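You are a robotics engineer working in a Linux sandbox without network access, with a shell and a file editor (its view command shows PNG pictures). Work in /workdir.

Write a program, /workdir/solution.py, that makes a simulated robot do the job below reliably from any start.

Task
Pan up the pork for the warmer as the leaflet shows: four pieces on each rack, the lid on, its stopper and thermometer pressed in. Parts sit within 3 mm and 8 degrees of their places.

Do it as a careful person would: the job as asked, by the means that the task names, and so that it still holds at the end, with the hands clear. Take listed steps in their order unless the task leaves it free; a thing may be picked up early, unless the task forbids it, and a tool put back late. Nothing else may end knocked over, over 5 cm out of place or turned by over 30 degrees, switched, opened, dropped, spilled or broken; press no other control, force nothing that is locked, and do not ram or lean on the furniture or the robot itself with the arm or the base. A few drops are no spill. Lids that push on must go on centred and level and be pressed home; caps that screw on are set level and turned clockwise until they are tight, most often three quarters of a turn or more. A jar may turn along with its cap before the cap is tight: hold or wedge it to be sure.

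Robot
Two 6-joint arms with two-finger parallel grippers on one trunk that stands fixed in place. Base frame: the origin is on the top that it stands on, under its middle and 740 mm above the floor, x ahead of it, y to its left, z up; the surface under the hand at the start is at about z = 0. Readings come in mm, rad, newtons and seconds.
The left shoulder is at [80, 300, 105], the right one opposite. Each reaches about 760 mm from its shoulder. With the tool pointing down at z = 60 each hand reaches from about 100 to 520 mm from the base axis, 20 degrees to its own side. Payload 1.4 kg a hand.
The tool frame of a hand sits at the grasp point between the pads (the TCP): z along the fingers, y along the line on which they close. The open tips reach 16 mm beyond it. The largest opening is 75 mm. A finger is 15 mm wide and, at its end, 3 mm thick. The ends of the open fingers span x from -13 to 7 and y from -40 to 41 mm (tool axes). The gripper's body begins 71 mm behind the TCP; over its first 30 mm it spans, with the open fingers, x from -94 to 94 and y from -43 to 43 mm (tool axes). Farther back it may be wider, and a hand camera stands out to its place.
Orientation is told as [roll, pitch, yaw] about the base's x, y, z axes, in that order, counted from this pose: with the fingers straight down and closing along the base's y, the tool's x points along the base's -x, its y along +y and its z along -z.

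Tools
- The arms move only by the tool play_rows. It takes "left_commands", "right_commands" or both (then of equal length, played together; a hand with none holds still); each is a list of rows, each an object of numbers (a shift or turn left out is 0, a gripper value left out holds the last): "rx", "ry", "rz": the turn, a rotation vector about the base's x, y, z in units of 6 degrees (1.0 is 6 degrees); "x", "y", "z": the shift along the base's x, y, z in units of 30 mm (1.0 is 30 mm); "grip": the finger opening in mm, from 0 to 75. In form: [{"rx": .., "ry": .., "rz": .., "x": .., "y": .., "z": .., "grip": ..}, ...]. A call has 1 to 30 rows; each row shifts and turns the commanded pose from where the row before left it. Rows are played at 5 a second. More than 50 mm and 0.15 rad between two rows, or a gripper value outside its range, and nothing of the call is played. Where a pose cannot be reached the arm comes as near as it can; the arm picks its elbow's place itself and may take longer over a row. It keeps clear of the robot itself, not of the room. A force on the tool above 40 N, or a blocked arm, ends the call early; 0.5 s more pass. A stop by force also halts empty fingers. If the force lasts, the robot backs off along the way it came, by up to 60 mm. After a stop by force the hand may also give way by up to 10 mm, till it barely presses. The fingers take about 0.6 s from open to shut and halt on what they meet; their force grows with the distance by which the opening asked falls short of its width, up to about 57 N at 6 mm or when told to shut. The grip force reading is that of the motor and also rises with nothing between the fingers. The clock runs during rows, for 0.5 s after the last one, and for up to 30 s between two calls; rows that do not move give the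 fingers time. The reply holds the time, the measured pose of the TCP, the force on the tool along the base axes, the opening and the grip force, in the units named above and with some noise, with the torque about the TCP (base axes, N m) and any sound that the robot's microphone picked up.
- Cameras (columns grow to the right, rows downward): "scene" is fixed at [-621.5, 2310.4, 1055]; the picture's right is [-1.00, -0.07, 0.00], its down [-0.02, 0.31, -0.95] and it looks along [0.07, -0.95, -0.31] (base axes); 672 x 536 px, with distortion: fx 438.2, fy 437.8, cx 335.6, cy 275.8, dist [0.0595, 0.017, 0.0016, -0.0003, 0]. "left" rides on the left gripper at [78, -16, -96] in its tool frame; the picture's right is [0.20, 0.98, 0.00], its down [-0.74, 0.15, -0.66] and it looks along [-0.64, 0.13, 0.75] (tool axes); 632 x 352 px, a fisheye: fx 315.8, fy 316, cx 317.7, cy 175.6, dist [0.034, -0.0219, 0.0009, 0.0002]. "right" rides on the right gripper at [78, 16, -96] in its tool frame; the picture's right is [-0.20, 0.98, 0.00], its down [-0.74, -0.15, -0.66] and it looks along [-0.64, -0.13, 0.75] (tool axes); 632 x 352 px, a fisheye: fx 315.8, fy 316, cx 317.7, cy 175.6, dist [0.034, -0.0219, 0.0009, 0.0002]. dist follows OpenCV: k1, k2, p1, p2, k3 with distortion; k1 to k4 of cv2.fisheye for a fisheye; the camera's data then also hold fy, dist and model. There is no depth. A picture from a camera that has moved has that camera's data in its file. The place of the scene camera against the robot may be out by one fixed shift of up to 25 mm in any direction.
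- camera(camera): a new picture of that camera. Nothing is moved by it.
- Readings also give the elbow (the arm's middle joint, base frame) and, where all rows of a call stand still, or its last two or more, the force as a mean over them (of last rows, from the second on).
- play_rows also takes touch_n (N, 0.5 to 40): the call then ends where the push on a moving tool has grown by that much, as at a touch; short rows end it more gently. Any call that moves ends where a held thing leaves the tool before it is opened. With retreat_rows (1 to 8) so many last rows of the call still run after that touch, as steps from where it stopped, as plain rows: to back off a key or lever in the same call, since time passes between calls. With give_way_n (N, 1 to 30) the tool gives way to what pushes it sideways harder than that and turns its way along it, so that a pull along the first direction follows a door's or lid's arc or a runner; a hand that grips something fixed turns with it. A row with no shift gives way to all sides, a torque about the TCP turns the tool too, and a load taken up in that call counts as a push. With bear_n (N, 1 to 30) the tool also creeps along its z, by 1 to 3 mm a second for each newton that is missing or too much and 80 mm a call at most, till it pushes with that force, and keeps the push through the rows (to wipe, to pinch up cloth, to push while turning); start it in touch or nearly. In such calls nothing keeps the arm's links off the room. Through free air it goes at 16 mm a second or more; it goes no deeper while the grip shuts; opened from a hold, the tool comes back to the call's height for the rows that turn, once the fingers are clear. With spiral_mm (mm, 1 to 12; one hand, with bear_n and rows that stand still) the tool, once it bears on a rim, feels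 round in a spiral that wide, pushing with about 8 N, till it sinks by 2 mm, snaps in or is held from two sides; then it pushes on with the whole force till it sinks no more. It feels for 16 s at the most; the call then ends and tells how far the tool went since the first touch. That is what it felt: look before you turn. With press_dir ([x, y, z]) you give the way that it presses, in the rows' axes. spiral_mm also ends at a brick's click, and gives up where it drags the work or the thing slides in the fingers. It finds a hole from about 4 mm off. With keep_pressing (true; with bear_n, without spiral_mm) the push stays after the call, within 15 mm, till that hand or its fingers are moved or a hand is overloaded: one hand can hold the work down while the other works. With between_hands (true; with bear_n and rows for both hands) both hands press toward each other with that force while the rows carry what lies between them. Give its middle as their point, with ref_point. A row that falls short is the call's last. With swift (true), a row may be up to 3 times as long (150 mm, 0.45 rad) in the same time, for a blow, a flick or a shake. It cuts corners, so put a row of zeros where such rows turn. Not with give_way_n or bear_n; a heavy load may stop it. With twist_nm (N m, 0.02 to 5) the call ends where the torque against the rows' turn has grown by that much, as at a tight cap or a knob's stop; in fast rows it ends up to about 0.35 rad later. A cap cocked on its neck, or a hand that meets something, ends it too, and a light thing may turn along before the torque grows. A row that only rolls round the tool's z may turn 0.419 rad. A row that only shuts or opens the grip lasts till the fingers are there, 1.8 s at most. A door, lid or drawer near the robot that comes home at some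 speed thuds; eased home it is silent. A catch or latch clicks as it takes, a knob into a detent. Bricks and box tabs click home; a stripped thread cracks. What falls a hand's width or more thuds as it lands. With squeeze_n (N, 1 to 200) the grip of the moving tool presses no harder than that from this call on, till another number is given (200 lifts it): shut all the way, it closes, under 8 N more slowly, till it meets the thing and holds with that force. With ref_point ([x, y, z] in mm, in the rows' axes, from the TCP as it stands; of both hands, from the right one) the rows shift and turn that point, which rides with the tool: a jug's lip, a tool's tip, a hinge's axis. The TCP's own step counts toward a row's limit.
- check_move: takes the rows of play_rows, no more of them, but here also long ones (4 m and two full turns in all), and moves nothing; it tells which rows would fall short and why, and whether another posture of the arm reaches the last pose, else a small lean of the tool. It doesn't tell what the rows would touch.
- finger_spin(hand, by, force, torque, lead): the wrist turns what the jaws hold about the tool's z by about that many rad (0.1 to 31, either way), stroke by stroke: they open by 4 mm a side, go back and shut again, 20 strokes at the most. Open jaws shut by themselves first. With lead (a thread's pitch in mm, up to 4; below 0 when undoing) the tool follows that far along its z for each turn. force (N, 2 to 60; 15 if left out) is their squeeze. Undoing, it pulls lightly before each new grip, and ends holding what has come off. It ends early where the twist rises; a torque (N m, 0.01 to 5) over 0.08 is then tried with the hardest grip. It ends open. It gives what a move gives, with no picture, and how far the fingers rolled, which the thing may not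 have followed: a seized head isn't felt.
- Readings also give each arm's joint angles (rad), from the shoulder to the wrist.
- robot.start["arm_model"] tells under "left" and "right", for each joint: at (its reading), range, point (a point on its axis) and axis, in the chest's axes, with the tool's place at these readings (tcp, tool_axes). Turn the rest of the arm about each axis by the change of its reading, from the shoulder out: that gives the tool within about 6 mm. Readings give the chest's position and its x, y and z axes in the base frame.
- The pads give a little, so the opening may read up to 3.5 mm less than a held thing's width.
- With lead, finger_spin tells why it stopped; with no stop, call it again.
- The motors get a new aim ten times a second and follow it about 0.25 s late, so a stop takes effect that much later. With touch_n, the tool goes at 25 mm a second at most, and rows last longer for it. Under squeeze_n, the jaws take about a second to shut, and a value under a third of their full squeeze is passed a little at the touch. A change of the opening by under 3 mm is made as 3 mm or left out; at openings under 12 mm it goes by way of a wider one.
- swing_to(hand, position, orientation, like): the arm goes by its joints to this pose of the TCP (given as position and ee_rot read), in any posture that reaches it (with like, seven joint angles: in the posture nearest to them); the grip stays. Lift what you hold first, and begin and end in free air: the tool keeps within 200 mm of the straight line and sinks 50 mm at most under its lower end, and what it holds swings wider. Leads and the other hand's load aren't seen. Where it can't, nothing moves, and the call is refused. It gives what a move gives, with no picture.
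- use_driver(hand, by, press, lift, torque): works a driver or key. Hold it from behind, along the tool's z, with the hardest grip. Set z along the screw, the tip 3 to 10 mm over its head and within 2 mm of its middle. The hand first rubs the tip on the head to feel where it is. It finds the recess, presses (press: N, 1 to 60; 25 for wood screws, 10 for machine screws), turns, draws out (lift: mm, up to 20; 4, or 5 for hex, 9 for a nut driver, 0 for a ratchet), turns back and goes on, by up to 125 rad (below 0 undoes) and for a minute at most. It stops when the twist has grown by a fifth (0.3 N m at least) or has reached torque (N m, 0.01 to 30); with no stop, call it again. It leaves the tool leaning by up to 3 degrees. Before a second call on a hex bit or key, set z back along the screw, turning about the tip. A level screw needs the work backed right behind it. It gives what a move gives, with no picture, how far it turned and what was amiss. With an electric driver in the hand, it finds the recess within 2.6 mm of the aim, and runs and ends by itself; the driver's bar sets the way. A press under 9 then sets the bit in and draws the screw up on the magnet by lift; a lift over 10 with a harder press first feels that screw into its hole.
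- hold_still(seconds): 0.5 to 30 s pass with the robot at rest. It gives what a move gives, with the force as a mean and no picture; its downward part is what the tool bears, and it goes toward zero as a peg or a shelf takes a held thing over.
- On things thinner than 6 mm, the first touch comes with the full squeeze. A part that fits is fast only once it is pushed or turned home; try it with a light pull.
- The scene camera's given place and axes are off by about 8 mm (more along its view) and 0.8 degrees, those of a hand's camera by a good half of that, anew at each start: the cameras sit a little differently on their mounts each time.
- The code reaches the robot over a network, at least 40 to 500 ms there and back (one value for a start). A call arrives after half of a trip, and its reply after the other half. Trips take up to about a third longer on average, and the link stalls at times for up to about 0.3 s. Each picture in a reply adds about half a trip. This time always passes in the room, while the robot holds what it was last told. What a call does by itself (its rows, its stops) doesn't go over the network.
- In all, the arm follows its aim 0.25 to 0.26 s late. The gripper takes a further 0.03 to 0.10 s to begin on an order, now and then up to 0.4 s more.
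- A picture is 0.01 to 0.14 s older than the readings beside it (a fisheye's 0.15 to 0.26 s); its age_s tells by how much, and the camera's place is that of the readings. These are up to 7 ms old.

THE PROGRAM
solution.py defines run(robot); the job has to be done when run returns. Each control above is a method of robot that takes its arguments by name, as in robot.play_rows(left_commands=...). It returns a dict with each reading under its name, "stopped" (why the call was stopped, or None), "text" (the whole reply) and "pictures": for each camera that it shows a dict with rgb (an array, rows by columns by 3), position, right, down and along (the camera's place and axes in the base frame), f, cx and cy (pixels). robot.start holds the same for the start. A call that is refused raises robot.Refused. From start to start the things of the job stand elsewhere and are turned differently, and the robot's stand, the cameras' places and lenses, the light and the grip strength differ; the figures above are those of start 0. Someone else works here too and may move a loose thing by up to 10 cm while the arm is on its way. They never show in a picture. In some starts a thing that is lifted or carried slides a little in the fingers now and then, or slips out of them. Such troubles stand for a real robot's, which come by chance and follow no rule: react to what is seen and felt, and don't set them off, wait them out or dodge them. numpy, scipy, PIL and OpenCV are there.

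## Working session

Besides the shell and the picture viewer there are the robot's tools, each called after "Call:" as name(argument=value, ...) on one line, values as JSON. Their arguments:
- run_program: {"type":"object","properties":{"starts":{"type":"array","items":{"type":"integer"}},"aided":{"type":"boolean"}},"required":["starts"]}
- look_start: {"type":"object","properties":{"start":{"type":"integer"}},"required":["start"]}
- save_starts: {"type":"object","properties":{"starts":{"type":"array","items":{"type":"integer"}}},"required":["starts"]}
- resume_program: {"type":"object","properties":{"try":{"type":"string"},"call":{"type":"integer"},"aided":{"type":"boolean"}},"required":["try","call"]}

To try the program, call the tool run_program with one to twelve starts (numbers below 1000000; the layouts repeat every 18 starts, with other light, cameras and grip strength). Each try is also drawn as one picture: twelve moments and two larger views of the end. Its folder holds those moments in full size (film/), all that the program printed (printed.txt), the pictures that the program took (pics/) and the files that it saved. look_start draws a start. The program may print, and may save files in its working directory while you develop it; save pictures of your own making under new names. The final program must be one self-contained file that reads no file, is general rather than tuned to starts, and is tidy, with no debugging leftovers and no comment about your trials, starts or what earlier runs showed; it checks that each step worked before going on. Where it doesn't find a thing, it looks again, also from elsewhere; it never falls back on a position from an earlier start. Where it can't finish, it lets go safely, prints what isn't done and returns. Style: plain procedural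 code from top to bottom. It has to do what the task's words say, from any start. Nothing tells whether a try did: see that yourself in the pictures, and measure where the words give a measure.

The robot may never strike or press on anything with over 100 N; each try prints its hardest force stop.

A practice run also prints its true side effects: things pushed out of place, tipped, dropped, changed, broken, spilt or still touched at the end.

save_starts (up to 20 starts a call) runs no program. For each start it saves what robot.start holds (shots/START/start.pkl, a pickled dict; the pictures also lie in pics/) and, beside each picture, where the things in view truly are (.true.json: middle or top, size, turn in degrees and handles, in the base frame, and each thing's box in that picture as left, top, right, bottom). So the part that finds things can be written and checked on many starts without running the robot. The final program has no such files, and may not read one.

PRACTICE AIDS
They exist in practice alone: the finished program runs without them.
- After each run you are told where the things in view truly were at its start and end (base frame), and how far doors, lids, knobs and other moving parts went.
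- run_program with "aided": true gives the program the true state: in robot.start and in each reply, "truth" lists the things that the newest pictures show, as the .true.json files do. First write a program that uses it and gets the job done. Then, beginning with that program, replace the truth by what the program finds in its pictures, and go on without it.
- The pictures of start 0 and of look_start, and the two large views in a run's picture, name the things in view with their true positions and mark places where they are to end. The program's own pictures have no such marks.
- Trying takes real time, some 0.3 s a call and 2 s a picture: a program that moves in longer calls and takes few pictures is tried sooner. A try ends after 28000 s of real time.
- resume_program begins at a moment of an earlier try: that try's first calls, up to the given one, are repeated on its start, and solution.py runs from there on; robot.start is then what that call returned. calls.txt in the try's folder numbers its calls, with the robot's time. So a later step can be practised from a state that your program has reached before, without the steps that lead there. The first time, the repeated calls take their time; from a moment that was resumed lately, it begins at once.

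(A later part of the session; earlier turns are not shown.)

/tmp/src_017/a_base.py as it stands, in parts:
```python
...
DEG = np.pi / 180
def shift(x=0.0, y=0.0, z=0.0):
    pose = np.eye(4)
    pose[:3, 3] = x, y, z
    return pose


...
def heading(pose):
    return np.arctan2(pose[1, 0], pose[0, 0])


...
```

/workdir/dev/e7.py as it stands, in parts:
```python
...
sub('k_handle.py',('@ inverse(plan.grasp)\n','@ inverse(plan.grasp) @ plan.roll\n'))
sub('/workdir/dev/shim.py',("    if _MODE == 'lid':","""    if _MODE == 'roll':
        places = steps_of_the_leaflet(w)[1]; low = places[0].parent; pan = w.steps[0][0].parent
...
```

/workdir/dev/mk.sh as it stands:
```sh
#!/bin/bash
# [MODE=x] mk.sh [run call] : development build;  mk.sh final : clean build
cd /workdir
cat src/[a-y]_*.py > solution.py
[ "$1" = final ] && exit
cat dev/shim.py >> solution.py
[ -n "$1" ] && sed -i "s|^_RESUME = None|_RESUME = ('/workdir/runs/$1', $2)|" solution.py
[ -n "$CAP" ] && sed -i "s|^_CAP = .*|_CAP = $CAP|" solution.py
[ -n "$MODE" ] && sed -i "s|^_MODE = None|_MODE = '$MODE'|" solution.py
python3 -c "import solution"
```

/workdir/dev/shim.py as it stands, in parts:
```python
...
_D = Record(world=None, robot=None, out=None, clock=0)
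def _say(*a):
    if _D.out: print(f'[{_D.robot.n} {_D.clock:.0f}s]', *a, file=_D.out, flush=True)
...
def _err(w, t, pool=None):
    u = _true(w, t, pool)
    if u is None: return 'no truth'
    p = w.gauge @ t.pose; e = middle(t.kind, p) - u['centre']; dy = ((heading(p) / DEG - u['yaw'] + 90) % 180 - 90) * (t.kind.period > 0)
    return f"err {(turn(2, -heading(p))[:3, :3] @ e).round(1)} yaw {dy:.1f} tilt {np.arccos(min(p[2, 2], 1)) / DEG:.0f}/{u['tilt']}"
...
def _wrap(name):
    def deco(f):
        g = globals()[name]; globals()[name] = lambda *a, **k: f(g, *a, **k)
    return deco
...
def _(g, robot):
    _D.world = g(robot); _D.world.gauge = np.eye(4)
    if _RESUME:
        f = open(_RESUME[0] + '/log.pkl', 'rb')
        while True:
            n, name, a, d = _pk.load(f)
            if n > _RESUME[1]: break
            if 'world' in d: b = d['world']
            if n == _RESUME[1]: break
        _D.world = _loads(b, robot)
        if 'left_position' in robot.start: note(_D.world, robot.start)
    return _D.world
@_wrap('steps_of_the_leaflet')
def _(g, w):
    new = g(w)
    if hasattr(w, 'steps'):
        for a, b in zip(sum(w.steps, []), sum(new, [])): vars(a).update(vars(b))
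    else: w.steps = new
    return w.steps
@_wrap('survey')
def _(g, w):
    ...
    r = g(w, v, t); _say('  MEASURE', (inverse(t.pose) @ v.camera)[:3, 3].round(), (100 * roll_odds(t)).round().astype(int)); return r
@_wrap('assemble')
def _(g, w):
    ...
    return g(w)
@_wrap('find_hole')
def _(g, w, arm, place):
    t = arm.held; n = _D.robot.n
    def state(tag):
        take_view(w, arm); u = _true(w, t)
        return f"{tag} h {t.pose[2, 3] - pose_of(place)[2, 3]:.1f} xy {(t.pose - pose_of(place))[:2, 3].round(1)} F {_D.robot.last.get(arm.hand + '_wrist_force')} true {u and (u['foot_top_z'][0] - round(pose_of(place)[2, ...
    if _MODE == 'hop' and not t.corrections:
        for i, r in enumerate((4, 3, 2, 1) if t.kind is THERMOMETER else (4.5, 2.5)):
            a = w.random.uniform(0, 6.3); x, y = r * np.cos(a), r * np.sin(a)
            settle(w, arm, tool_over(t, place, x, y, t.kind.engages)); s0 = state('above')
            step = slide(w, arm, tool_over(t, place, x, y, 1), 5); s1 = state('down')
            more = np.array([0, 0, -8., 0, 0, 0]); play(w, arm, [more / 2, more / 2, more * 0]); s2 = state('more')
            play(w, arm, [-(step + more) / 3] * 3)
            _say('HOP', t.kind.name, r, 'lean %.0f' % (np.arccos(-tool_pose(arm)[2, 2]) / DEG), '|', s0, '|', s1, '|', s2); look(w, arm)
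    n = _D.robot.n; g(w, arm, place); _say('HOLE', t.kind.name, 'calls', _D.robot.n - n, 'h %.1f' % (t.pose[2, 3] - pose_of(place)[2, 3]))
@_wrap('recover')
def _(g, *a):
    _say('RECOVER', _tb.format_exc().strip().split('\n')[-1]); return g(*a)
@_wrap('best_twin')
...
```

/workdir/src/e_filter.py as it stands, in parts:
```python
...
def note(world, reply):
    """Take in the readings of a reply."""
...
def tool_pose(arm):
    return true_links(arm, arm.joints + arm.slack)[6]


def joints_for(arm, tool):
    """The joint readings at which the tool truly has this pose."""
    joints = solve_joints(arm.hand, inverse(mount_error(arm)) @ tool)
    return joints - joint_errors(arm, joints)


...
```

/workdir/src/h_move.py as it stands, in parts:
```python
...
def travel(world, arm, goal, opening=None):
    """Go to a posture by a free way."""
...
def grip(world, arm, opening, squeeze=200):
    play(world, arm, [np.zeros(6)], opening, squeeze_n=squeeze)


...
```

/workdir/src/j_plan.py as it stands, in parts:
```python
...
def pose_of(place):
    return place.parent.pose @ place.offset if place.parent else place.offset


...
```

```bash
cd /workdir; cat dev/ed.py; python3 - <<'E'
import sys; sys.path.insert(0,'dev')
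from ed import *
f='dev/shim.py'
s=open(f).read()
a=s.index("@_wrap('steps_of_the_leaflet')"); b=s.index("@_wrap('survey')")
s=s[:a]+"""@_wrap('steps_of_the_leaflet')
def _(g, w):
    if hasattr(w, 'steps'): return w.steps
    return g(w)[4:] if _MODE in ('lid', 'drop') else g(w)
"""+s[b:]
a=s.index("@_wrap('assemble')"); b=s.index("@_wrap('recover')")
s=s[:a]+"""@_wrap('find_hole')
def _(g, w, arm, place):
    t = arm.held; n = _D.robot.n; g(w, arm, place); _say('HOLE', t.kind.name, 'calls', _D.robot.n - n, 'h %.1f' % (t.pose[2, 3] - pose_of(place)[2, 3]))
@_wrap('choose_rest')
def _(g, w, views, t):
    r = g(w, views, t); _say('  REST', t.kind.name, _err(w, t)); return r
@_wrap('choose_lid_heading')
def _(g, w, seat):
    g(w, seat); _say('HEADING', round(heading(seat.offset) / DEG), 'cpu %.0f' % _tm.process_time())
@_wrap('set_down')
def _(g, w, plan, close_by):
    t = plan.thing
    if _MODE == 'drop' and t.kind.press and not hasattr(t, '_dropped'):
        t._dropped = True; arm = plan.arm
        travel(w, arm, joints_for(arm, shift(*w.random.uniform(-50, 50, 2), 20) @ tool_pose(arm)))
        _say('DROP', t.kind.name); grip(w, arm, t.kind.width + 10); grip(w, arm, 0)
    return g(w, plan, close_by)
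"""+s[b:]
s=s.replace("""        if 'left_position' in robot.start: note(_D.world, robot.start)
""","""        _D.world.clock = 0
        for t in _D.world.things: vars(t).setdefault('handled', False)
        if 'left_position' in robot.start: note(_D.world, robot.start)
""")
open(f,'w').write(s)
E
cat src/e_filter.py src/f_find.py
```

```text
def sub(f,*pairs):
    f=f if '/' in f else '/workdir/src/'+f
    s=open(f).read()
    for a,b in pairs:
        assert s.count(a)==1,(f,a,s.count(a))
        s=s.replace(a,b)
    open(f,'w').write(s)
def between(f,a,b,new):
    f=f if '/' in f else '/workdir/src/'+f
    s=open(f).read();i=s.index(a);j=s.index(b,i) if b else len(s)
    open(f,'w').write(s[:i]+new+s[j:])
# ------------------------------------------------------------------ the estimate of arms and things

# An arm's errors: joint offsets, joint give per N m, a drift that fades with posture, and its mount.
OFFSETS, GIVE, DRIFT, BASE = slice(0, 6), slice(6, 12), slice(12, 18), slice(18, 24)
USUAL_ERRORS = np.r_[np.r_[np.zeros(6), 0, 0.06, 0, 0.15, 0.75, 0, np.zeros(6)] * DEG, 2.8, 0, -1, 0, -0.87 * DEG, 0]
ERROR_SIZES = np.r_[np.r_[0.6, 0.6, 0.7, 2.7, 1.8, 2.7, 0.001, 0.03, 0.03, 0.2, 0.25, 0.3,
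                          0.1, 0.08, 0.1, 0.15, 0.15, 0.15] * DEG, 11, 4, 4, np.array([0.3, 0.55, 0.1]) * DEG]
BACKLASH = np.array([0.14, 0, 0, 0, 0.04, 0.04]) * DEG
MOUNT_SIZES = np.array([6, 5, 6, 0.5 * DEG, 0.5 * DEG, 0.5 * DEG])


def new_world(robot):
    arms = {hand: Record(hand=hand, errors=USUAL_ERRORS.copy(), slot=slice(24 * index, 24 * index + 24),
                         camera=camera_mount(hand), mount_spread=np.diag(MOUNT_SIZES ** 2), mounted=False, held=None,
                         joints=np.zeros(6), last_look=np.zeros(6), slack=np.zeros(6), failures=[])
            for index, hand in enumerate(SIDE)}
    world = Record(robot=robot, arms=arms, things=[], spread=np.diag(np.tile(ERROR_SIZES, 2) ** 2),
                   unexplored=[], random=np.random.default_rng(0))
    note(world, robot.start)
    return world


def note(world, reply):
    """Take in the readings of a reply."""
    world.clock = reply["clock"]
    for hand, arm in world.arms.items():
        joints = np.delete(reply[hand + "_joint angles"], 2)
        arm.slack = np.clip(arm.slack - (joints - arm.joints), -BACKLASH, BACKLASH)
        arm.joints, arm.opening = joints, reply[hand + "_grip_width"]
        if arm.held:
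            move(world, arm.held, tool_pose(arm) @ arm.held.grip)
    return reply


def riders(world, thing):
    """The things that have been put on or into this one."""
    direct = [other for other in world.things if other.place and other.place.parent is thing]
    return direct + [rider for other in direct for rider in riders(world, other)]


def move(world, thing, pose):
    """Give a thing a new pose; what it carries goes along."""
    change = pose @ inverse(thing.pose)
    for moved in [thing, *riders(world, thing)]:
        moved.pose = change @ moved.pose


def joint_errors(arm, joints, load=None):
    load = (arm.held.kind.mass if arm.held else 0.0) if load is None else load
    return arm.errors[OFFSETS] + arm.errors[DRIFT] + arm.errors[GIVE] * weight_torques(arm.hand, links(arm.hand, joints), load)


def mount_error(arm):
    return nudge(mount(arm.hand), arm.errors[BASE]) @ inverse(mount(arm.hand))


def true_links(arm, joints):
    """Where the links truly are at these joint readings."""
    return mount_error(arm) @ links(arm.hand, joints + joint_errors(arm, joints))


def tool_pose(arm):
    return true_links(arm, arm.joints + arm.slack)[6]


def joints_for(arm, tool):
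    """The joint readings at which the tool truly has this pose."""
    joints = solve_joints(arm.hand, inverse(mount_error(arm)) @ tool)
    return joints - joint_errors(arm, joints)


def turned_spread(pose, sizes):
    """The spread in table axes of errors whose sizes are given along the pose's heading."""
    axes = np.kron(np.eye(2), turn(2, heading(pose))[:3, :3])
    return axes @ np.diag(np.square(sizes)) @ axes.T


def add_thing(world, kind):
    count = len(world.spread)
    world.spread = np.pad(world.spread, (0, 6))
    world.things.append(Record(kind=kind, slot=slice(count, count + 6), pose=None, place=None, seen=False, checked=False,
                               handled=False, covered=False, snapped=False, corrections=0,
                               odds=np.float64(ROLLS == 0), outline_odds=1.0, lay=np.full(3, np.inf)))
    return world.things[-1]


def forget(world, thing, pose, sizes):
    """Start a thing's estimate anew at this pose."""
    thing.pose, thing.checked = pose, False
    world.spread[thing.slot] = world.spread[:, thing.slot] = 0
    world.spread[thing.slot, thing.slot] = turned_spread(pose, sizes)


def loosen(world, thing, sizes):
    world.spread[thing.slot, thing.slot] += turned_spread(thing.pose, sizes)


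def solids(things):
    return [(thing.pose, thing.kind.slabs) for thing in things if thing.pose is not None]


def blinds(world, thing):
    """The solids that may hide a thing, and those against which its outline would not show."""
    others = [other for other in world.things if other is not thing]
    return (solids(other for other in others if other.kind.opaque),
            solids(other for other in others if other.kind.channel == thing.kind.channel != GREY))


def aim(world, view):
    """Bring a view's camera pose up to date; the drift of other postures is forgotten on the way."""
    arm = view.arm
    kept = np.exp(-length(view.joints - arm.last_look) / 1.2)
    arm.last_look = view.joints
    arm.errors[DRIFT] *= kept
    index = np.arange(arm.slot.start, arm.slot.stop)[DRIFT]
    world.spread[index] *= kept
    world.spread[:, index] *= kept
    world.spread[index, index] += (1 - kept ** 2) * ERROR_SIZES[DRIFT] ** 2
    view.camera = true_links(arm, view.joints)[6] @ arm.camera


def arm_effect(world, arm, joints, point):
    """How the errors of the estimate shift and turn a point that rides with the hand."""
    frames = true_links(arm, joints)
    axes = joint_axes(arm.hand, frames)
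    by_joint = np.hstack([np.cross(axes, point - frames[:6, :3, 3]), axes]).T
    by_mount = np.eye(6)
    by_mount[:3, 3:] = np.cross(np.eye(3), point - mount(arm.hand)[:3, 3]).T
    effect = np.zeros((6, len(world.spread)))
    effect[:, arm.slot] = np.hstack([by_joint, by_joint * weight_torques(arm.hand, frames), by_joint, by_mount])
    return effect


def is_exact(kind):
    """Whether a model is so true to its thing that any view of it tells where it is."""
    return kind.roughness < 1


def fit_noise(kind, ray):
    """What a fit to one picture may be off by, for the model is not exact; most of it along the ray."""
    span = length(kind.slabs[:, 3:5] + kind.slabs[:, 6:7]).max()
    error = kind.roughness / 1.5 + length(ray) / 1500
    noise = np.diag(np.square([error] * 3 + [2 * error / span] * 2 + [error / span]))
    noise[:3, :3] += np.outer(ray, ray) * (error / span) ** 2
    return noise


def absorb(world, effect, spread, step, new_spread):
    """Kalman update: a quantity that was expected with this spread has moved by step and has new_spread."""
    gain = np.linalg.solve(spread, effect @ world.spread).T
    change = gain @ step
    world.spread -= gain @ (spread - new_spread) @ gain.T
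    world.spread = (world.spread + world.spread.T) / 2
    for arm in world.arms.values():
        arm.errors = arm.errors + change[arm.slot]
    for thing in world.things:
        if thing.pose is not None:
            thing.pose = nudge(thing.pose, change[thing.slot])


def examine(world, view, thing, start=None):
    """Fit a thing where it is expected."""
    aim(world, view)
    centre = thing.pose[:3, 3]
    effect = -arm_effect(world, view.arm, view.joints, centre)
    effect[:, thing.slot] = np.eye(6)
    spread = effect @ world.spread @ effect.T + fit_noise(thing.kind, centre - view.camera[:3, 3])
    found = fit(view, thing.kind, thing.pose, spread, blinds(world, thing), start)
    found.good = found.score > thing.kind.needed and found.share > 0.15 and found.surprise < 28
    found.effect, found.prior = effect, spread
    return found


def observe(world, view, thing, start=None):
    """Fit a thing where it is expected and, if it is there, learn from the fit."""
    found = examine(world, view, thing, start)
    if found.good:
        absorb(world, found.effect, found.prior, found.step, found.spread)
    return found


def measure_pork(world, view, thing):
    """Fit the box that all pieces fill, whatever their shape, to the sides of one and to its end under the camera."""
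    aim(world, view)
    grid = ground((0, 0), 64, 18, 0.5)[:, 68:-68]
    meat = sample(view.images[MEAT], project(carry(inverse(view.camera) @ thing.pose, grid))) > 0.5
    labels = cv2.connectedComponents(cv2.morphologyEx(np.uint8(meat), cv2.MORPH_OPEN, np.ones((5, 5))))[1]
    spots = grid[labels == np.bincount(labels[labels > 0], minlength=2).argmax()][:, :2]
    if len(spots) < 100:
        return
    note_outline(thing, spots)
    eye = (inverse(thing.pose) @ view.camera)[:3, 3]
    end = np.array([np.sign(eye[0]), 0])
    centre = (spots.min(0) + spots.max(0)) / 2 + end * (np.ptp(spots, axis=0) - PORK_BOX) / 2
    parallax = 6 * (eye[:2] - end * PORK_BOX / 2) / eye[2]
    excess = np.maximum(np.abs(np.ptp(spots, axis=0) - PORK_BOX) - (3, 1), 0)
    effect = -arm_effect(world, view.arm, view.joints, thing.pose[:3, 3])
    effect[:, thing.slot] = np.eye(6)
    effect = thing.pose[:3, :2].T @ effect[:3]
    spread = effect @ world.spread @ effect.T + np.diag(0.8 ** 2 + parallax ** 2 + (excess / 2) ** 2 + (excess / 3) ** 4)
    absorb(world, effect, spread, centre, np.zeros((2, 2)))


def remember(world):
    return world.spread.copy(), [(item, vars(item).copy()) for item in [*world.arms.values(), *world.things]]


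def recall(world, memory):
    world.spread = memory[0].copy()
    for item, fields in memory[1]:
        vars(item).update(fields)


# ------------------------------------------------------------------ pictures

FINGER = np.array([(6.7, 0, 16), (6.7, 2.6, 16), (-5.5, 0, 16), (-5.5, 2.6, 16),
                   (6.7, 0, -10.4), (6.7, 7.5, -10.4), (-27, 0, -10.4), (-27, 7.5, -10.4),
                   (6.7, 2, -53.3), (6.7, 25.5, -53.3), (-64, 2, -53.3), (-64, 25.5, -53.3),
                   (6.7, 2, -72), (6.7, 25.5, -72), (-64, 2, -72), (-64, 25.5, -72)])


def free_pixels(arm):
    """The part of the picture that the gripper does not cover."""
    free = np.ones((HEIGHT, WIDTH), np.uint8)
    parts = [FINGER[rows] * [1, side, 1] + [0, side * arm.opening / 2, 0]
             for side in (1, -1) for rows in (slice(0, 8), slice(4, 16))]
    shares = np.linspace(0, 1, 5)[:, None, None, None]
    for corners in parts + [loop(45, 48, 0, -60, -38)[::7], loop(45, 48, 0, -75, -38)[::7]]:
        dense = (shares * corners + (1 - shares) * corners[:, None]).reshape(-1, 3)
        cv2.fillConvexPoly(free, cv2.convexHull(project(carry(inverse(arm.camera), dense)).astype(np.int32)), 0)
    return cv2.erode(free, np.ones((9, 9)), borderValue=0) > 0


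def blur(image, sigma):
    return cv2.GaussianBlur(np.float32(image), (0, 0), sigma)


def spread_out(image, size):
    return cv2.dilate(image, np.ones((size, size)))


def channels(rgb):
    """Local contrast, three cuts of a redness that is blind to grey, brass and colour cast, and a mottle without glints."""
    grey, smooth = blur(rgb.mean(2), 0.5) + 12, blur(rgb, 0.7)
    redness = np.log(smooth + 12) @ np.float32([1, -1.6, 0.6])
    cast = np.median(redness[np.abs(redness - np.percentile(redness[::5], 30)) < 0.1])
    redness -= cast
    meat = blur(cv2.medianBlur(4 * np.clip(redness, 0.08, 0.24), 5), 0.7)
    red = np.maximum(smooth @ np.float32([np.exp(-cast), -1.6, 0.6]), 0)
    red *= spread_out(np.clip(4 * redness - 1.4, 0, 1), 9) / np.maximum(blur(spread_out(red, 15), 5), 15)
    mottle = np.log(np.maximum(rgb @ np.array([1, 0, -0.7]), 0) + 15)
    return [grey / blur(grey, 12), meat, red, np.clip(-3 * redness, 0.1, 0.7), blur(mottle, 1.5) - blur(mottle, 10)]


def take_view(world, arm):
    rgb = world.robot.camera(camera=arm.hand)["pictures"][arm.hand]["rgb"]
    view = Record(arm=arm, joints=arm.joints + arm.slack, free=free_pixels(arm), images=channels(rgb))
    aim(world, view)
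    return view


def find_camera_mount(arm, view):
    """Correct the camera's place on the hand from the edges of the open fingers."""
    edges = []
    for side in (1, -1):
        corners = FINGER * [1, side, 1] + [0, side * arm.opening / 2, 0]
        far_edge = [(-5.6, side * arm.opening / 2, 15.3), (-48, side * (arm.opening / 2 + 2.2), -34.6)]
        edges += [strip(corners[[0, 1, 5, 9]], 2, bright=-side, up=(1, 0, 0)), strip(far_edge, 3, bright=side, up=(1, 0, 0))]
    on_hand = Record(camera=arm.camera, images=view.images, free=np.indices((HEIGHT, WIDTH))[0] < 295)
    starts = [None] if arm.mounted else [shift(*arm.camera[:3, :3] @ step) for step in product((-6, 6), (-6, 6), (-20, -10, 0, 10, 20))]
    found = max((fit(on_hand, model("fingers", [], edges), np.eye(4), arm.mount_spread, start=start) for start in starts),
                key=lambda found: found.score)
    if found.score > 0.55 and found.surprise < 28:
        arm.camera, arm.mounted = inverse(found.pose) @ arm.camera, True
        arm.mount_spread = found.spread + np.diag((MOUNT_SIZES / 30) ** 2)


# ------------------------------------------------------------------ finding things

WANTED = [PAN, GRATE, LOW_RACK, TALL_RACK, LID, HOLDER, LEAFLET] + [PORK] * 8 + [STOPPER, THERMOMETER]
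SMALL = ("pork", "stopper", "thermometer")
ON_TABLE = np.array([60, 60, 0.3, 0.1 * DEG, 0.1 * DEG, 0.5])
ASLANT = np.array([60, 60, 8, 4 * DEG, 4 * DEG, 0.5])
BELLY = np.array(list(product(np.linspace(-44, 44, 23), (-12, 0, 12), [0])))
SLOPES = (turn(1, np.arange(-26, 27, 2)[:, None] * DEG) @ turn(0, np.arange(-12, 13, 4) * DEG)).reshape(-1, 4, 4)


def supports(world, thing):
    skipped = [thing] + [arm.held for arm in world.arms.values()]
    return solids(other for other in world.things if other not in skipped and other.kind in (GRATE, PAN, LID, LOW_RACK, TALL_RACK))


def doubt(world, thing, pose):
    """The sizes of the errors of a pose that a search has given; pork may lie aslant on an edge."""
    kind = thing.kind
    if kind is PORK:
        ends = carry(pose, np.array([(x, 0, 0) for x in np.linspace(-52, 52, 9)]))
        gaps = distance_to(supports(world, thing), ends, 5)
        level = gaps.max() < 3 or (gaps.min() > 5 and abs(pose[2, 3]) < 3)
        return np.array([12, 12, 2, 1 * DEG, 1 * DEG, 12 * DEG] if level else [12, 12, 4, 3 * DEG, 6 * DEG, 12 * DEG])
    if kind.name in SMALL:
        return np.array([12, 12, 5, 2 * DEG, 2 * DEG, 0.01] if pose[2, 2] > 0.99 else [12, 12, 5, 4 * DEG, 4 * DEG, 15 * DEG])
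    return ASLANT if thing.handled else ON_TABLE


def middle(kind, pose):
    return carry(pose, UP[None] * (kind.slabs[:, 2] + kind.slabs[:, 5]).max() / 2)[0]


def foot(kind, pose):
    """The point under a thing's origin that is level with its lowest part."""
    return np.r_[pose[:2, 3], carry(pose, np.vstack(kind.bodies))[:, 2].min() if len(kind.rests) > 1 else pose[2, 3]]


def onto_support(world, thing, pose, eye):
    """Slide a small thing along the line of sight until it stands on something."""
    if thing.kind.name not in SMALL:
        return pose
    ray, point = middle(thing.kind, pose) - eye, foot(thing.kind, pose)
    steps = (np.arange(150, -1, -3.0) - point[2])[:, None] / ray[2] * ray
    stands = np.r_[distance_to(supports(world, thing), point + steps[:-1], 1) < 1, True]
    return shift(*steps[stands.argmax()]) @ pose


def lying_like(rest, pose):
    """The pose at the spot and with the heading of pose that has the height and the tilt of rest."""
    return shift(*pose[:2, 3], rest[2, 3]) @ turn(2, heading(pose) - heading(rest)) @ shift(*-rest[:3, 3]) @ rest


def at_rest(world, thing, pose):
    """Let a piece of pork tilt and sink until it lies as low as what is under it allows."""
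    if thing.kind is not PORK:
        return pose
    flat, levels = lying_like(shift(), pose), np.arange(0, pose[2, 3] + 22, 1.0)
    gaps = distance_to(supports(world, thing), carry(flat, BELLY * [1, 1, 0])[:, None] + np.outer(levels, UP), 1)
    lifts = (np.where(gaps < 0.5, levels - gaps, 0).max(1) - carry(SLOPES, BELLY)[..., 2]).max(1)
    lowest = np.argmin(lifts + 5 * SLOPES[:, 2, 2])
    return shift(z=lifts[lowest]) @ flat @ SLOPES[lowest]


def sightings(world, view, things, centre, radius, floor=0.0):
    """Search one picture for things of these kinds; gives the fits that are worth a closer look."""
    aim(world, view)
    cache, results = {}, []
    for thing, rest in [(thing, rest) for thing in things for rest in thing.kind.rests]:
        kind, upright = thing.kind, rest is thing.kind.rests[0]
        for pose in search(view, kind, shift(z=floor) @ rest, centre, radius, 9 if kind is PORK else 3, cache):
            pose = at_rest(world, thing, onto_support(world, thing, pose, view.camera[:3, 3]))
            effect = arm_effect(world, view.arm, view.joints, pose[:3, 3])
            spread = (effect @ world.spread @ effect.T + turned_spread(pose, doubt(world, thing, pose))
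                      + fit_noise(kind, pose[:3, 3] - view.camera[:3, 3]))
            found = fit(view, kind, pose, spread, blinds(world, thing)[:1], pose if upright else None)
            if found.score < 0.6 * kind.needed or found.surprise > 20:
                continue
            if kind.twins:
                found = best_twin(view, kind, found.pose, blinds(world, thing)[:1])[1]
            score = found.score * (1 if upright else 0.85)
            if score > kind.needed and found.share > 0.35:
                results.append(Record(kind=kind, view=view, rest=pose, seen=inverse(view.camera) @ found.pose,
                                      quality=score * np.sqrt(found.share)))
    return sorted(results, key=lambda sighting: -sighting.quality)


def headed_like(pose, like):
    return pose @ turn(2, np.pi) if pose[:3, 0] @ like[:3, 0] < 0 else pose


def seen_pose(world, sighting):
    """Where a sighting puts its thing now."""
    aim(world, sighting.view)
    return sighting.view.camera @ sighting.seen


def adopt(world, thing, sighting):
    """Start a thing's estimate from a sighting, unless another thing is there."""
    pose = seen_pose(world, sighting)
    others = solids(other for other in world.things if other is not thing and other.kind is not HOLDER)
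    if distance_to(others, middle(thing.kind, pose)[None], 0)[0] < 0:
        return False
    rest = at_rest(world, thing, lying_like(sighting.rest, pose))
    forget(world, thing, rest, doubt(world, thing, rest))
    return observe(world, sighting.view, thing, pose).good


def agreement(world, views, thing):
    """Fit a thing in all views, nearest first; how much more speaks for its being there than against it."""
    ordered = sorted(views, key=lambda view: length(view.camera[:3, 3] - thing.pose[:3, 3]))
    fits = [observe(world, view, thing) for view in ordered if length(view.camera[:3, 3] - thing.pose[:3, 3]) < 680]
    return sum(found.share * (1 if found.good else -1) for found in fits)


def sight_table(world, views, things):
    """Search what each view shows of the table."""
    kinds = list({thing.kind.name: thing for thing in things}.values())
    results = []
    for view in views:
        ahead = view.camera[:3, 2] - 0.15 * view.camera[:3, 1]
        centre = view.camera[:3, 3] + ahead * min(view.camera[2, 3] / max(-ahead[2], 0.1), 500)
        results += sightings(world, view, kinds, centre, 390)
    return sorted(results, key=lambda sighting: -sighting.quality)


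def calibrate(world, landmarks, candidates):
    """Learn the arms' errors from sightings of the parts that can be told from a single picture."""
    left = candidates
    for _ in range(2):
        waiting, left = left, []
        for sighting in waiting:
            thing, memory = next(thing for thing in landmarks if thing.kind is sighting.kind), remember(world)
            if not (adopt(world, thing, sighting) if thing.pose is None
                    else observe(world, sighting.view, thing, headed_like(seen_pose(world, sighting), thing.pose)).good):
                recall(world, memory)
                left.append(sighting)
    for thing in landmarks:
        thing.pose = None
    world.spread *= 4


def identify(world, views, things, candidates):
    """Give each thing the best of the sightings that the other views bear out."""
    for thing in things:
        for sighting in [sighting for sighting in candidates if sighting.kind is thing.kind]:
            candidates.remove(sighting)
            memory = remember(world)
            if adopt(world, thing, sighting) and agreement(world, views, thing) > 0.5:
                break
            recall(world, memory)


def choose_rest(world, views, thing):
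    """A small part may have fallen over: of the ways in which it may lie, take the one that matches the views best."""
    kind, memory, outcomes = thing.kind, remember(world), []
    centre, eye = middle(kind, thing.pose), views[0].camera[:3, 3]
    for rest in [None, shift()] + [turn(2, yaw) @ rest for rest in kind.rests[1:] for yaw in np.arange(0, 360, 20) * DEG]:
        if rest is not None:
            pose = onto_support(world, thing, shift(*centre - middle(kind, rest)) @ rest, eye)
            forget(world, thing, pose, doubt(world, thing, pose) * [0.6, 0.6, 0.5, 1, 1, 1])
        for view in views:
            observe(world, view, thing)
        outcomes.append((sum(examine(world, view, thing).score for view in views) + 0.1 * (rest is None), remember(world)))
        recall(world, memory)
    recall(world, max(outcomes, key=lambda outcome: outcome[0])[1])
```

```bash
cd /workdir; cat dev/k1.py; cat /tmp/sa.txt /tmp/sb.txt | cut -c1-220; cat dev/sum.py
```

```text
# planning only, on surveyed layouts
from snap import *
import lib,time,sys
W=pickle.load(open('/workdir/dev/lay.pkl','rb'))
START=pickle.load(open('/workdir/shots/0/start.pkl','rb'))
def layout(s):
    w=new_world(Record(start=START));A,T=W[s]
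    for h,a in w.arms.items(): a.errors,a.camera=A[h];a.joints=PARKED.copy()
    for name,pose in T: add_thing(w,_K[name]).pose=pose
    note_table(w);w.steps=steps_of_the_leaflet(w)
    for t in w.things: t.checked=True
    return w
_K={k.name:k for k in WANTED}
def lean(T): return round(np.arccos(-T[2,2])/DEG)
def go(w,a,q,op):
    p=route(w,a,q,op);a.joints=q;return len(p)-2
def do(w,p):
    a=p.arm;t=p.thing;o=other_arm(w,a);go(w,o,PARKED,75);T=t.pose@p.grasp
    v1=go(w,a,joints_for(a,T@BACKED_OFF),p.opening);a.held=t;t.grip=inverse(p.grasp);a.joints=joints_for(a,p.lift@T);a.opening=t.kind.width
    g=access(w,a,t,pose_of(p.place),Record(poses=p.grasp[None],opening=p.opening,leeway=4),p.place.rise);P=pose_of(p.place)@g.turns[0];T2=P@p.grasp
    v2=go(w,a,joints_for(a,g.lifts[0]@T2),0);a.held=None;t.pose=P;a.joints=joints_for(a,T2@BACKED_OFF);a.opening=p.opening
    if p.place.parent: t.place=p.place
    return f"{t.kind.name[:2]}{'' if p.place.parent else '*'}{a.hand[0].upper()}{lean(T)}/{round(np.arcsin(p.grasp[2,1])/DEG)}({p.cost:.1f}){'v'*v1}{'w'*v2}"
def simulate(s,first=0,upto=7,quiet=False):
    w=layout(s);t0=time.time();out=[]
    for number,places in enumerate(w.steps[:upto]):
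        k=places[0].kind;t1=time.time()
        if number<first:
            for p in places: t=loose(w,k)[0];t.place=p;t.pose=pose_of(p)
            continue
        if k is LID: choose_lid_heading(w,places[0])
        for _ in range(14):
            todo=[p for p in places if not any(t.place is p for t in w.things)]
            if not todo: break
            things=loose(w,k)
            try:
                p=next((p for p in ways_forward(w,things,todo) if np.isfinite(p.cost)),NO_PLAN)
                if p is NO_PLAN: p=cheapest(p for t in things for p in clearing(w,t));out.append('CLEAR')
                if p is NO_PLAN: raise Setback('no plan')
                out.append(do(w,p))
            except Setback as e:
                out.append(f'FAIL {k.name}: {e}')
                for a in w.arms.values(): a.held=None;a.joints=PARKED.copy()
                things[0].place=todo[0];things[0].pose=pose_of(todo[0])
        if time.time()-t1>15: out.append(f'[{time.time()-t1:.0f}s]')
    if not quiet: print(s,s%18,round(time.time()-t0),' '.join(out),flush=True)
    return w
if __name__=='__main__':
    for s in sys.argv[2:]: simulate(int(s),int(sys.argv[1]))
016_start36 51 
016_start37 50 
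016_start40 47  pork [ 3.1  0.5 -1. ] -0.1 t0/3 |
015_start19 49  pork [-3.9 -1.9 -0.2] -0.6 t124/1 |
015_start20 49  pork [ 3.3 -0.6 -0.1] -0.1 t0/1 |
015_start21 49 
# sum.py prefix : one line per try
import sys,glob,re,collections
for p in sorted(glob.glob(f'/workdir/runs/{sys.argv[1]}_*'),key=lambda p:int(p.split('start')[1])):
    L=open(p+'/dev.txt').read().split('\n');last={};c=collections.Counter()
    for l in L:
        m=re.search(r'INSPECT (.*?) (\d+) .*TRUE off \[\s*(\S+)\s+(\S+?)\s*\] z \[(.*?)\] yaw (\S+) tilt (\S+)',l)
        if m: last[int(m[2])]=(m[1],(float(m[3])**2+float(m[4])**2)**.5,abs(int(m[6])),int(m[7]))
        if '] PLAN' in l: c['tip' if 'TIP' in l else 'relay' if 'RELAY' in l else 'plan']+=1
        if 'PRINT' in l: c['set']+=1
        if 'left the tool' in l and 'TEXT' in l: c['drop']+=1
    pk=[v for v in last.values() if v[0]=='pork']
    print(p.split('/')[-1][4:],dict(c),'| pork',' '.join('%.1f'%v[1]+('/y%d'%v[2] if v[2]>4 else '')+('/T%d'%v[3] if v[3]>4 else '') for v in pk),'|',' '.join('%s %.1f'%(v[0][:3],v[1])+('/T%d'%v[3] if v[3]>3 else '') for v in last.values() if v[0]!='pork'),'|',[l for l in L if 'END' in l][-1:][0][1:].replace('END real','') if any('END' in l for l in L) else 'no end')
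```

```bash
cd /workdir; cp -r src /tmp/src_018; MODE=lid CAP=900 dev/mk.sh; OMP_NUM_THREADS=1 timeout 560 python3 dev/k1.py 4 36 39 43 42; cat /tmp/sa.txt /tmp/sb.txt | cut -c1-220
```

```text
36 0 6 liL44/35(1.9)w stL36/0(2.3) thL38/0(6.3)w
39 3 35 liL28/28(0.8)ww [24s] stL25/0(1.3)vw th*R58/32(13.6)w thL29/0(1.6)vw
43 7 55 li*L35/0(4.3)wwww liL28/-28(0.9)vww [53s] stR37/0(2.8)w thL45/0(2.5)w
42 6 20 liL31/28(0.9)w st*R37/0(6.7) stL24/0(1.7)vw thL41/0(1.8)v
016_start36 51 
016_start37 50 
016_start40 47  pork [ 3.1  0.5 -1. ] -0.1 t0/3 |
016_start41 48 
016_start42 51  pork [ 0.4 -4.1  1.9] -1.4 t124/1 |
015_start19 49  pork [-3.9 -1.9 -0.2] -0.6 t124/1 |
015_start20 49  pork [ 3.3 -0.6 -0.1] -0.1 t0/1 |
015_start21 49 
015_start23 49 
015_start24 49  pork [-0.5 -3.2  1.1] -0.3 t124/1 |
```

Call:
run_program(starts=[36,39,43,42], aided=true)

```text
start 36: the program ran to its end; ended at 347 s after 186 calls; force stops 0; side effects: none; picture: runs/018_start36/film.png
truly, at the start (base frame, mm): small roaster pan middle [322.0, 311.0, 30.0], turned 178.0 degrees; low pan rack middle [93.0, 589.0, 21.0], turned 66.0 degrees; tall pan rack middle [427.0, 593.0, 47.0], turned -95.0 degrees; pork piece middle [273.0, 111.0, 20.0], turned 32.0 degrees; pork piece middle [232.0, -60.0, 38.0], turned 20.0 degrees; pork piece middle [328.0, -310.0, 20.0], turned 170.0 degrees; pork piece middle [406.0, -16.0, 38.0], turned 124.0 degrees; pork piece middle [630.0, -56.0, 20.0], turned 136.0 degrees; pork piece middle [469.0, -287.0, 29.0], turned -88.0 degrees; pork piece middle [219.0, -235.0, 38.0], turned -117.0 degrees; pork piece middle [535.0, -161.0, 20.0], turned -12.0 degrees; domed pan lid middle [635.0, 196.0, 57.0], turned 81.0 degrees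; vent stopper middle [394.0, -203.0, 33.0], turned 7.0 degrees; pan thermometer middle [537.0, -70.0, 23.0], turned -90.0 degrees; cooling grate middle [342.0, -100.0, 9.0], turned -90.0 degrees; leaflet middle [648.0, 627.0, 133.0], turned -87.0 degrees
truly, at the end (base frame, mm): small roaster pan middle [322.0, 311.0, 30.0], turned 178.0 degrees; low pan rack middle [93.0, 589.0, 21.0], turned 66.0 degrees; tall pan rack middle [427.0, 593.0, 47.0], turned -95.0 degrees; pork piece middle [232.0, -60.0, 38.0], turned 20.0 degrees; pork piece middle [328.0, -310.0, 20.0], turned 170.0 degrees; pork piece middle [406.0, -16.0, 38.0], turned 124.0 degrees; pork piece middle [630.0, -56.0, 20.0], turned 136.0 degrees; pork piece middle [219.0, -235.0, 38.0], turned -117.0 degrees; pork piece middle [535.0, -161.0, 20.0], turned -12.0 degrees; domed pan lid middle [322.0, 309.0, 112.0], turned -3.0 degrees; vent stopper middle [249.0, 312.0, 140.0], turned -177.0 degrees; pan thermometer middle [396.0, 306.0, 131.0], turned -43.0 degrees

start 39: the program ran to its end; ended at 367 s after 151 calls; force stops 0; side effects: none; picture: runs/018_start39/film.png
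truly, at the start (base frame, mm): small roaster pan middle [335.0, 254.0, 30.0], turned -91.0 degrees; low pan rack middle [180.0, 555.0, 21.0], turned -176.0 degrees; tall pan rack middle [432.0, 616.0, 47.0], turned -91.0 degrees; pork piece middle [304.0, -1.0, 38.0], turned -45.0 degrees; pork piece middle [255.0, -124.0, 38.0], turned 53.0 degrees; pork piece middle [268.0, -290.0, 20.0], turned 174.0 degrees; pork piece middle [274.0, -214.0, 38.0], turned -2.0 degrees; pork piece middle [409.0, -304.0, 20.0], turned -9.0 degrees; pork piece middle [184.0, 94.0, 20.0], turned 93.0 degrees; pork piece middle [410.0, -138.0, 38.0], turned 0.0 degrees; pork piece middle [534.0, -223.0, 20.0], turned 132.0 degrees; domed pan lid middle [549.0, 248.0, 57.0], turned -86.0 degrees; vent stopper middle [411.0, 36.0, 33.0], turned -29.0 degrees; pan thermometer middle [719.0, -25.0, 19.0], turned -122.0 degrees; cooling grate middle [342.0, -100.0, 9.0], turned -90.0 degrees; leaflet middle [663.0, 645.0, 133.0], turned -91.0 degrees
truly, at the end (base frame, mm): small roaster pan middle [335.0, 254.0, 30.0], turned -91.0 degrees; low pan rack middle [180.0, 555.0, 21.0], turned -176.0 degrees; tall pan rack middle [432.0, 616.0, 47.0], turned -91.0 degrees; pork piece middle [304.0, -1.0, 38.0], turned -45.0 degrees; pork piece middle [255.0, -124.0, 38.0], turned 53.0 degrees; pork piece middle [268.0, -290.0, 20.0], turned 174.0 degrees; pork piece middle [409.0, -304.0, 20.0], turned -9.0 degrees; pork piece middle [184.0, 94.0, 20.0], turned 93.0 degrees; pork piece middle [534.0, -223.0, 20.0], turned 132.0 degrees; domed pan lid middle [335.0, 254.0, 112.0], turned -91.0 degrees; pan thermometer middle [718.0, -18.0, 12.0], turned -125.0 degrees
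not done: thermometer on the lid

start 43: the program ran to its end; ended at 129 s after 45 calls; force stops 0; side effects: none; picture: runs/018_start43/film.png
truly, at the start (base frame, mm): small roaster pan middle [328.0, 248.0, 30.0], turned -90.0 degrees; low pan rack middle [150.0, 534.0, 21.0], turned -24.0 degrees; tall pan rack middle [462.0, 580.0, 47.0], turned 85.0 degrees; pork piece middle [174.0, 61.0, 20.0], turned -106.0 degrees; pork piece middle [233.0, -293.0, 20.0], turned 174.0 degrees; pork piece middle [573.0, -158.0, 20.0], turned -176.0 degrees; pork piece middle [274.0, -214.0, 38.0], turned -2.0 degrees; pork piece middle [525.0, 64.0, 22.0], turned 1.0 degrees; pork piece middle [410.0, -62.0, 38.0], turned 4.0 degrees; pork piece middle [237.0, -109.0, 38.0], turned -138.0 degrees; pork piece middle [459.0, -186.0, 38.0], turned 51.0 degrees; domed pan lid middle [613.0, 174.0, 57.0], turned 1.0 degrees; vent stopper middle [588.0, -56.0, 15.0], turned -167.0 degrees; pan thermometer middle [327.0, -293.0, 19.0], turned -173.0 degrees; cooling grate middle [342.0, -100.0, 9.0], turned -90.0 degrees; leaflet middle [661.0, 640.0, 133.0], turned -90.0 degrees
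truly, at the end (base frame, mm): small roaster pan middle [328.0, 248.0, 30.0], turned -90.0 degrees; low pan rack middle [150.0, 534.0, 21.0], turned -24.0 degrees; tall pan rack middle [462.0, 580.0, 47.0], turned 85.0 degrees; pork piece middle [174.0, 61.0, 20.0], turned -106.0 degrees; pork piece middle [233.0, -293.0, 20.0], turned 174.0 degrees; pork piece middle [573.0, -158.0, 20.0], turned -176.0 degrees; pork piece middle [525.0, 64.0, 22.0], turned 1.0 degrees; pork piece middle [410.0, -62.0, 38.0], turned 4.0 degrees; pork piece middle [237.0, -109.0, 38.0], turned -138.0 degrees; pork piece middle [459.0, -186.0, 38.0], turned 51.0 degrees; domed pan lid middle [613.0, 174.0, 57.0], turned 1.0 degrees; vent stopper middle [588.0, -56.0, 15.0], turned -167.0 degrees; pan thermometer middle [327.0, -293.0, 19.0], turned -173.0 degrees
not done: lid on the pan
not done: stopper on the lid
not done: thermometer on the lid

start 42: the program ran to its end; ended at 400 s after 184 calls; force stops 0; side effects: none; picture: runs/018_start42/film.png
truly, at the start (base frame, mm): small roaster pan middle [285.0, 257.0, 30.0], turned -78.0 degrees; low pan rack middle [230.0, 601.0, 21.0], turned 87.0 degrees; tall pan rack middle [427.0, 618.0, 47.0], turned -85.0 degrees; pork piece middle [167.0, 22.0, 27.0], turned 28.0 degrees; pork piece middle [286.0, -150.0, 38.0], turned -106.0 degrees; pork piece middle [574.0, -187.0, 20.0], turned -111.0 degrees; pork piece middle [219.0, -304.0, 22.0], turned -19.0 degrees; pork piece middle [410.0, 14.0, 38.0], turned -3.0 degrees; pork piece middle [410.0, -62.0, 38.0], turned 4.0 degrees; pork piece middle [445.0, -293.0, 20.0], turned 11.0 degrees; pork piece middle [427.0, -190.0, 38.0], turned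 133.0 degrees; domed pan lid middle [567.0, 234.0, 57.0], turned -88.0 degrees; vent stopper middle [605.0, -57.0, 15.0], turned 28.0 degrees; pan thermometer middle [613.0, 30.0, 19.0], turned -106.0 degrees; cooling grate middle [342.0, -100.0, 9.0], turned -90.0 degrees; leaflet middle [648.0, 646.0, 133.0], turned -92.0 degrees
truly, at the end (base frame, mm): small roaster pan middle [285.0, 257.0, 30.0], turned -78.0 degrees; low pan rack middle [230.0, 601.0, 21.0], turned 87.0 degrees; tall pan rack middle [427.0, 618.0, 47.0], turned -85.0 degrees; pork piece middle [167.0, 22.0, 27.0], turned 28.0 degrees; pork piece middle [286.0, -150.0, 38.0], turned -106.0 degrees; pork piece middle [574.0, -187.0, 20.0], turned -111.0 degrees; pork piece middle [219.0, -304.0, 22.0], turned -19.0 degrees; pork piece middle [410.0, 14.0, 38.0], turned -3.0 degrees; pork piece middle [410.0, -62.0, 38.0], turned 4.0 degrees; pork piece middle [445.0, -293.0, 20.0], turned 11.0 degrees; pork piece middle [427.0, -190.0, 38.0], turned 133.0 degrees; domed pan lid middle [286.0, 257.0, 112.0], turned -77.0 degrees; vent stopper middle [269.0, 329.0, 140.0], turned -117.0 degrees; pan thermometer middle [302.0, 186.0, 131.0], turned -124.0 degrees
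```

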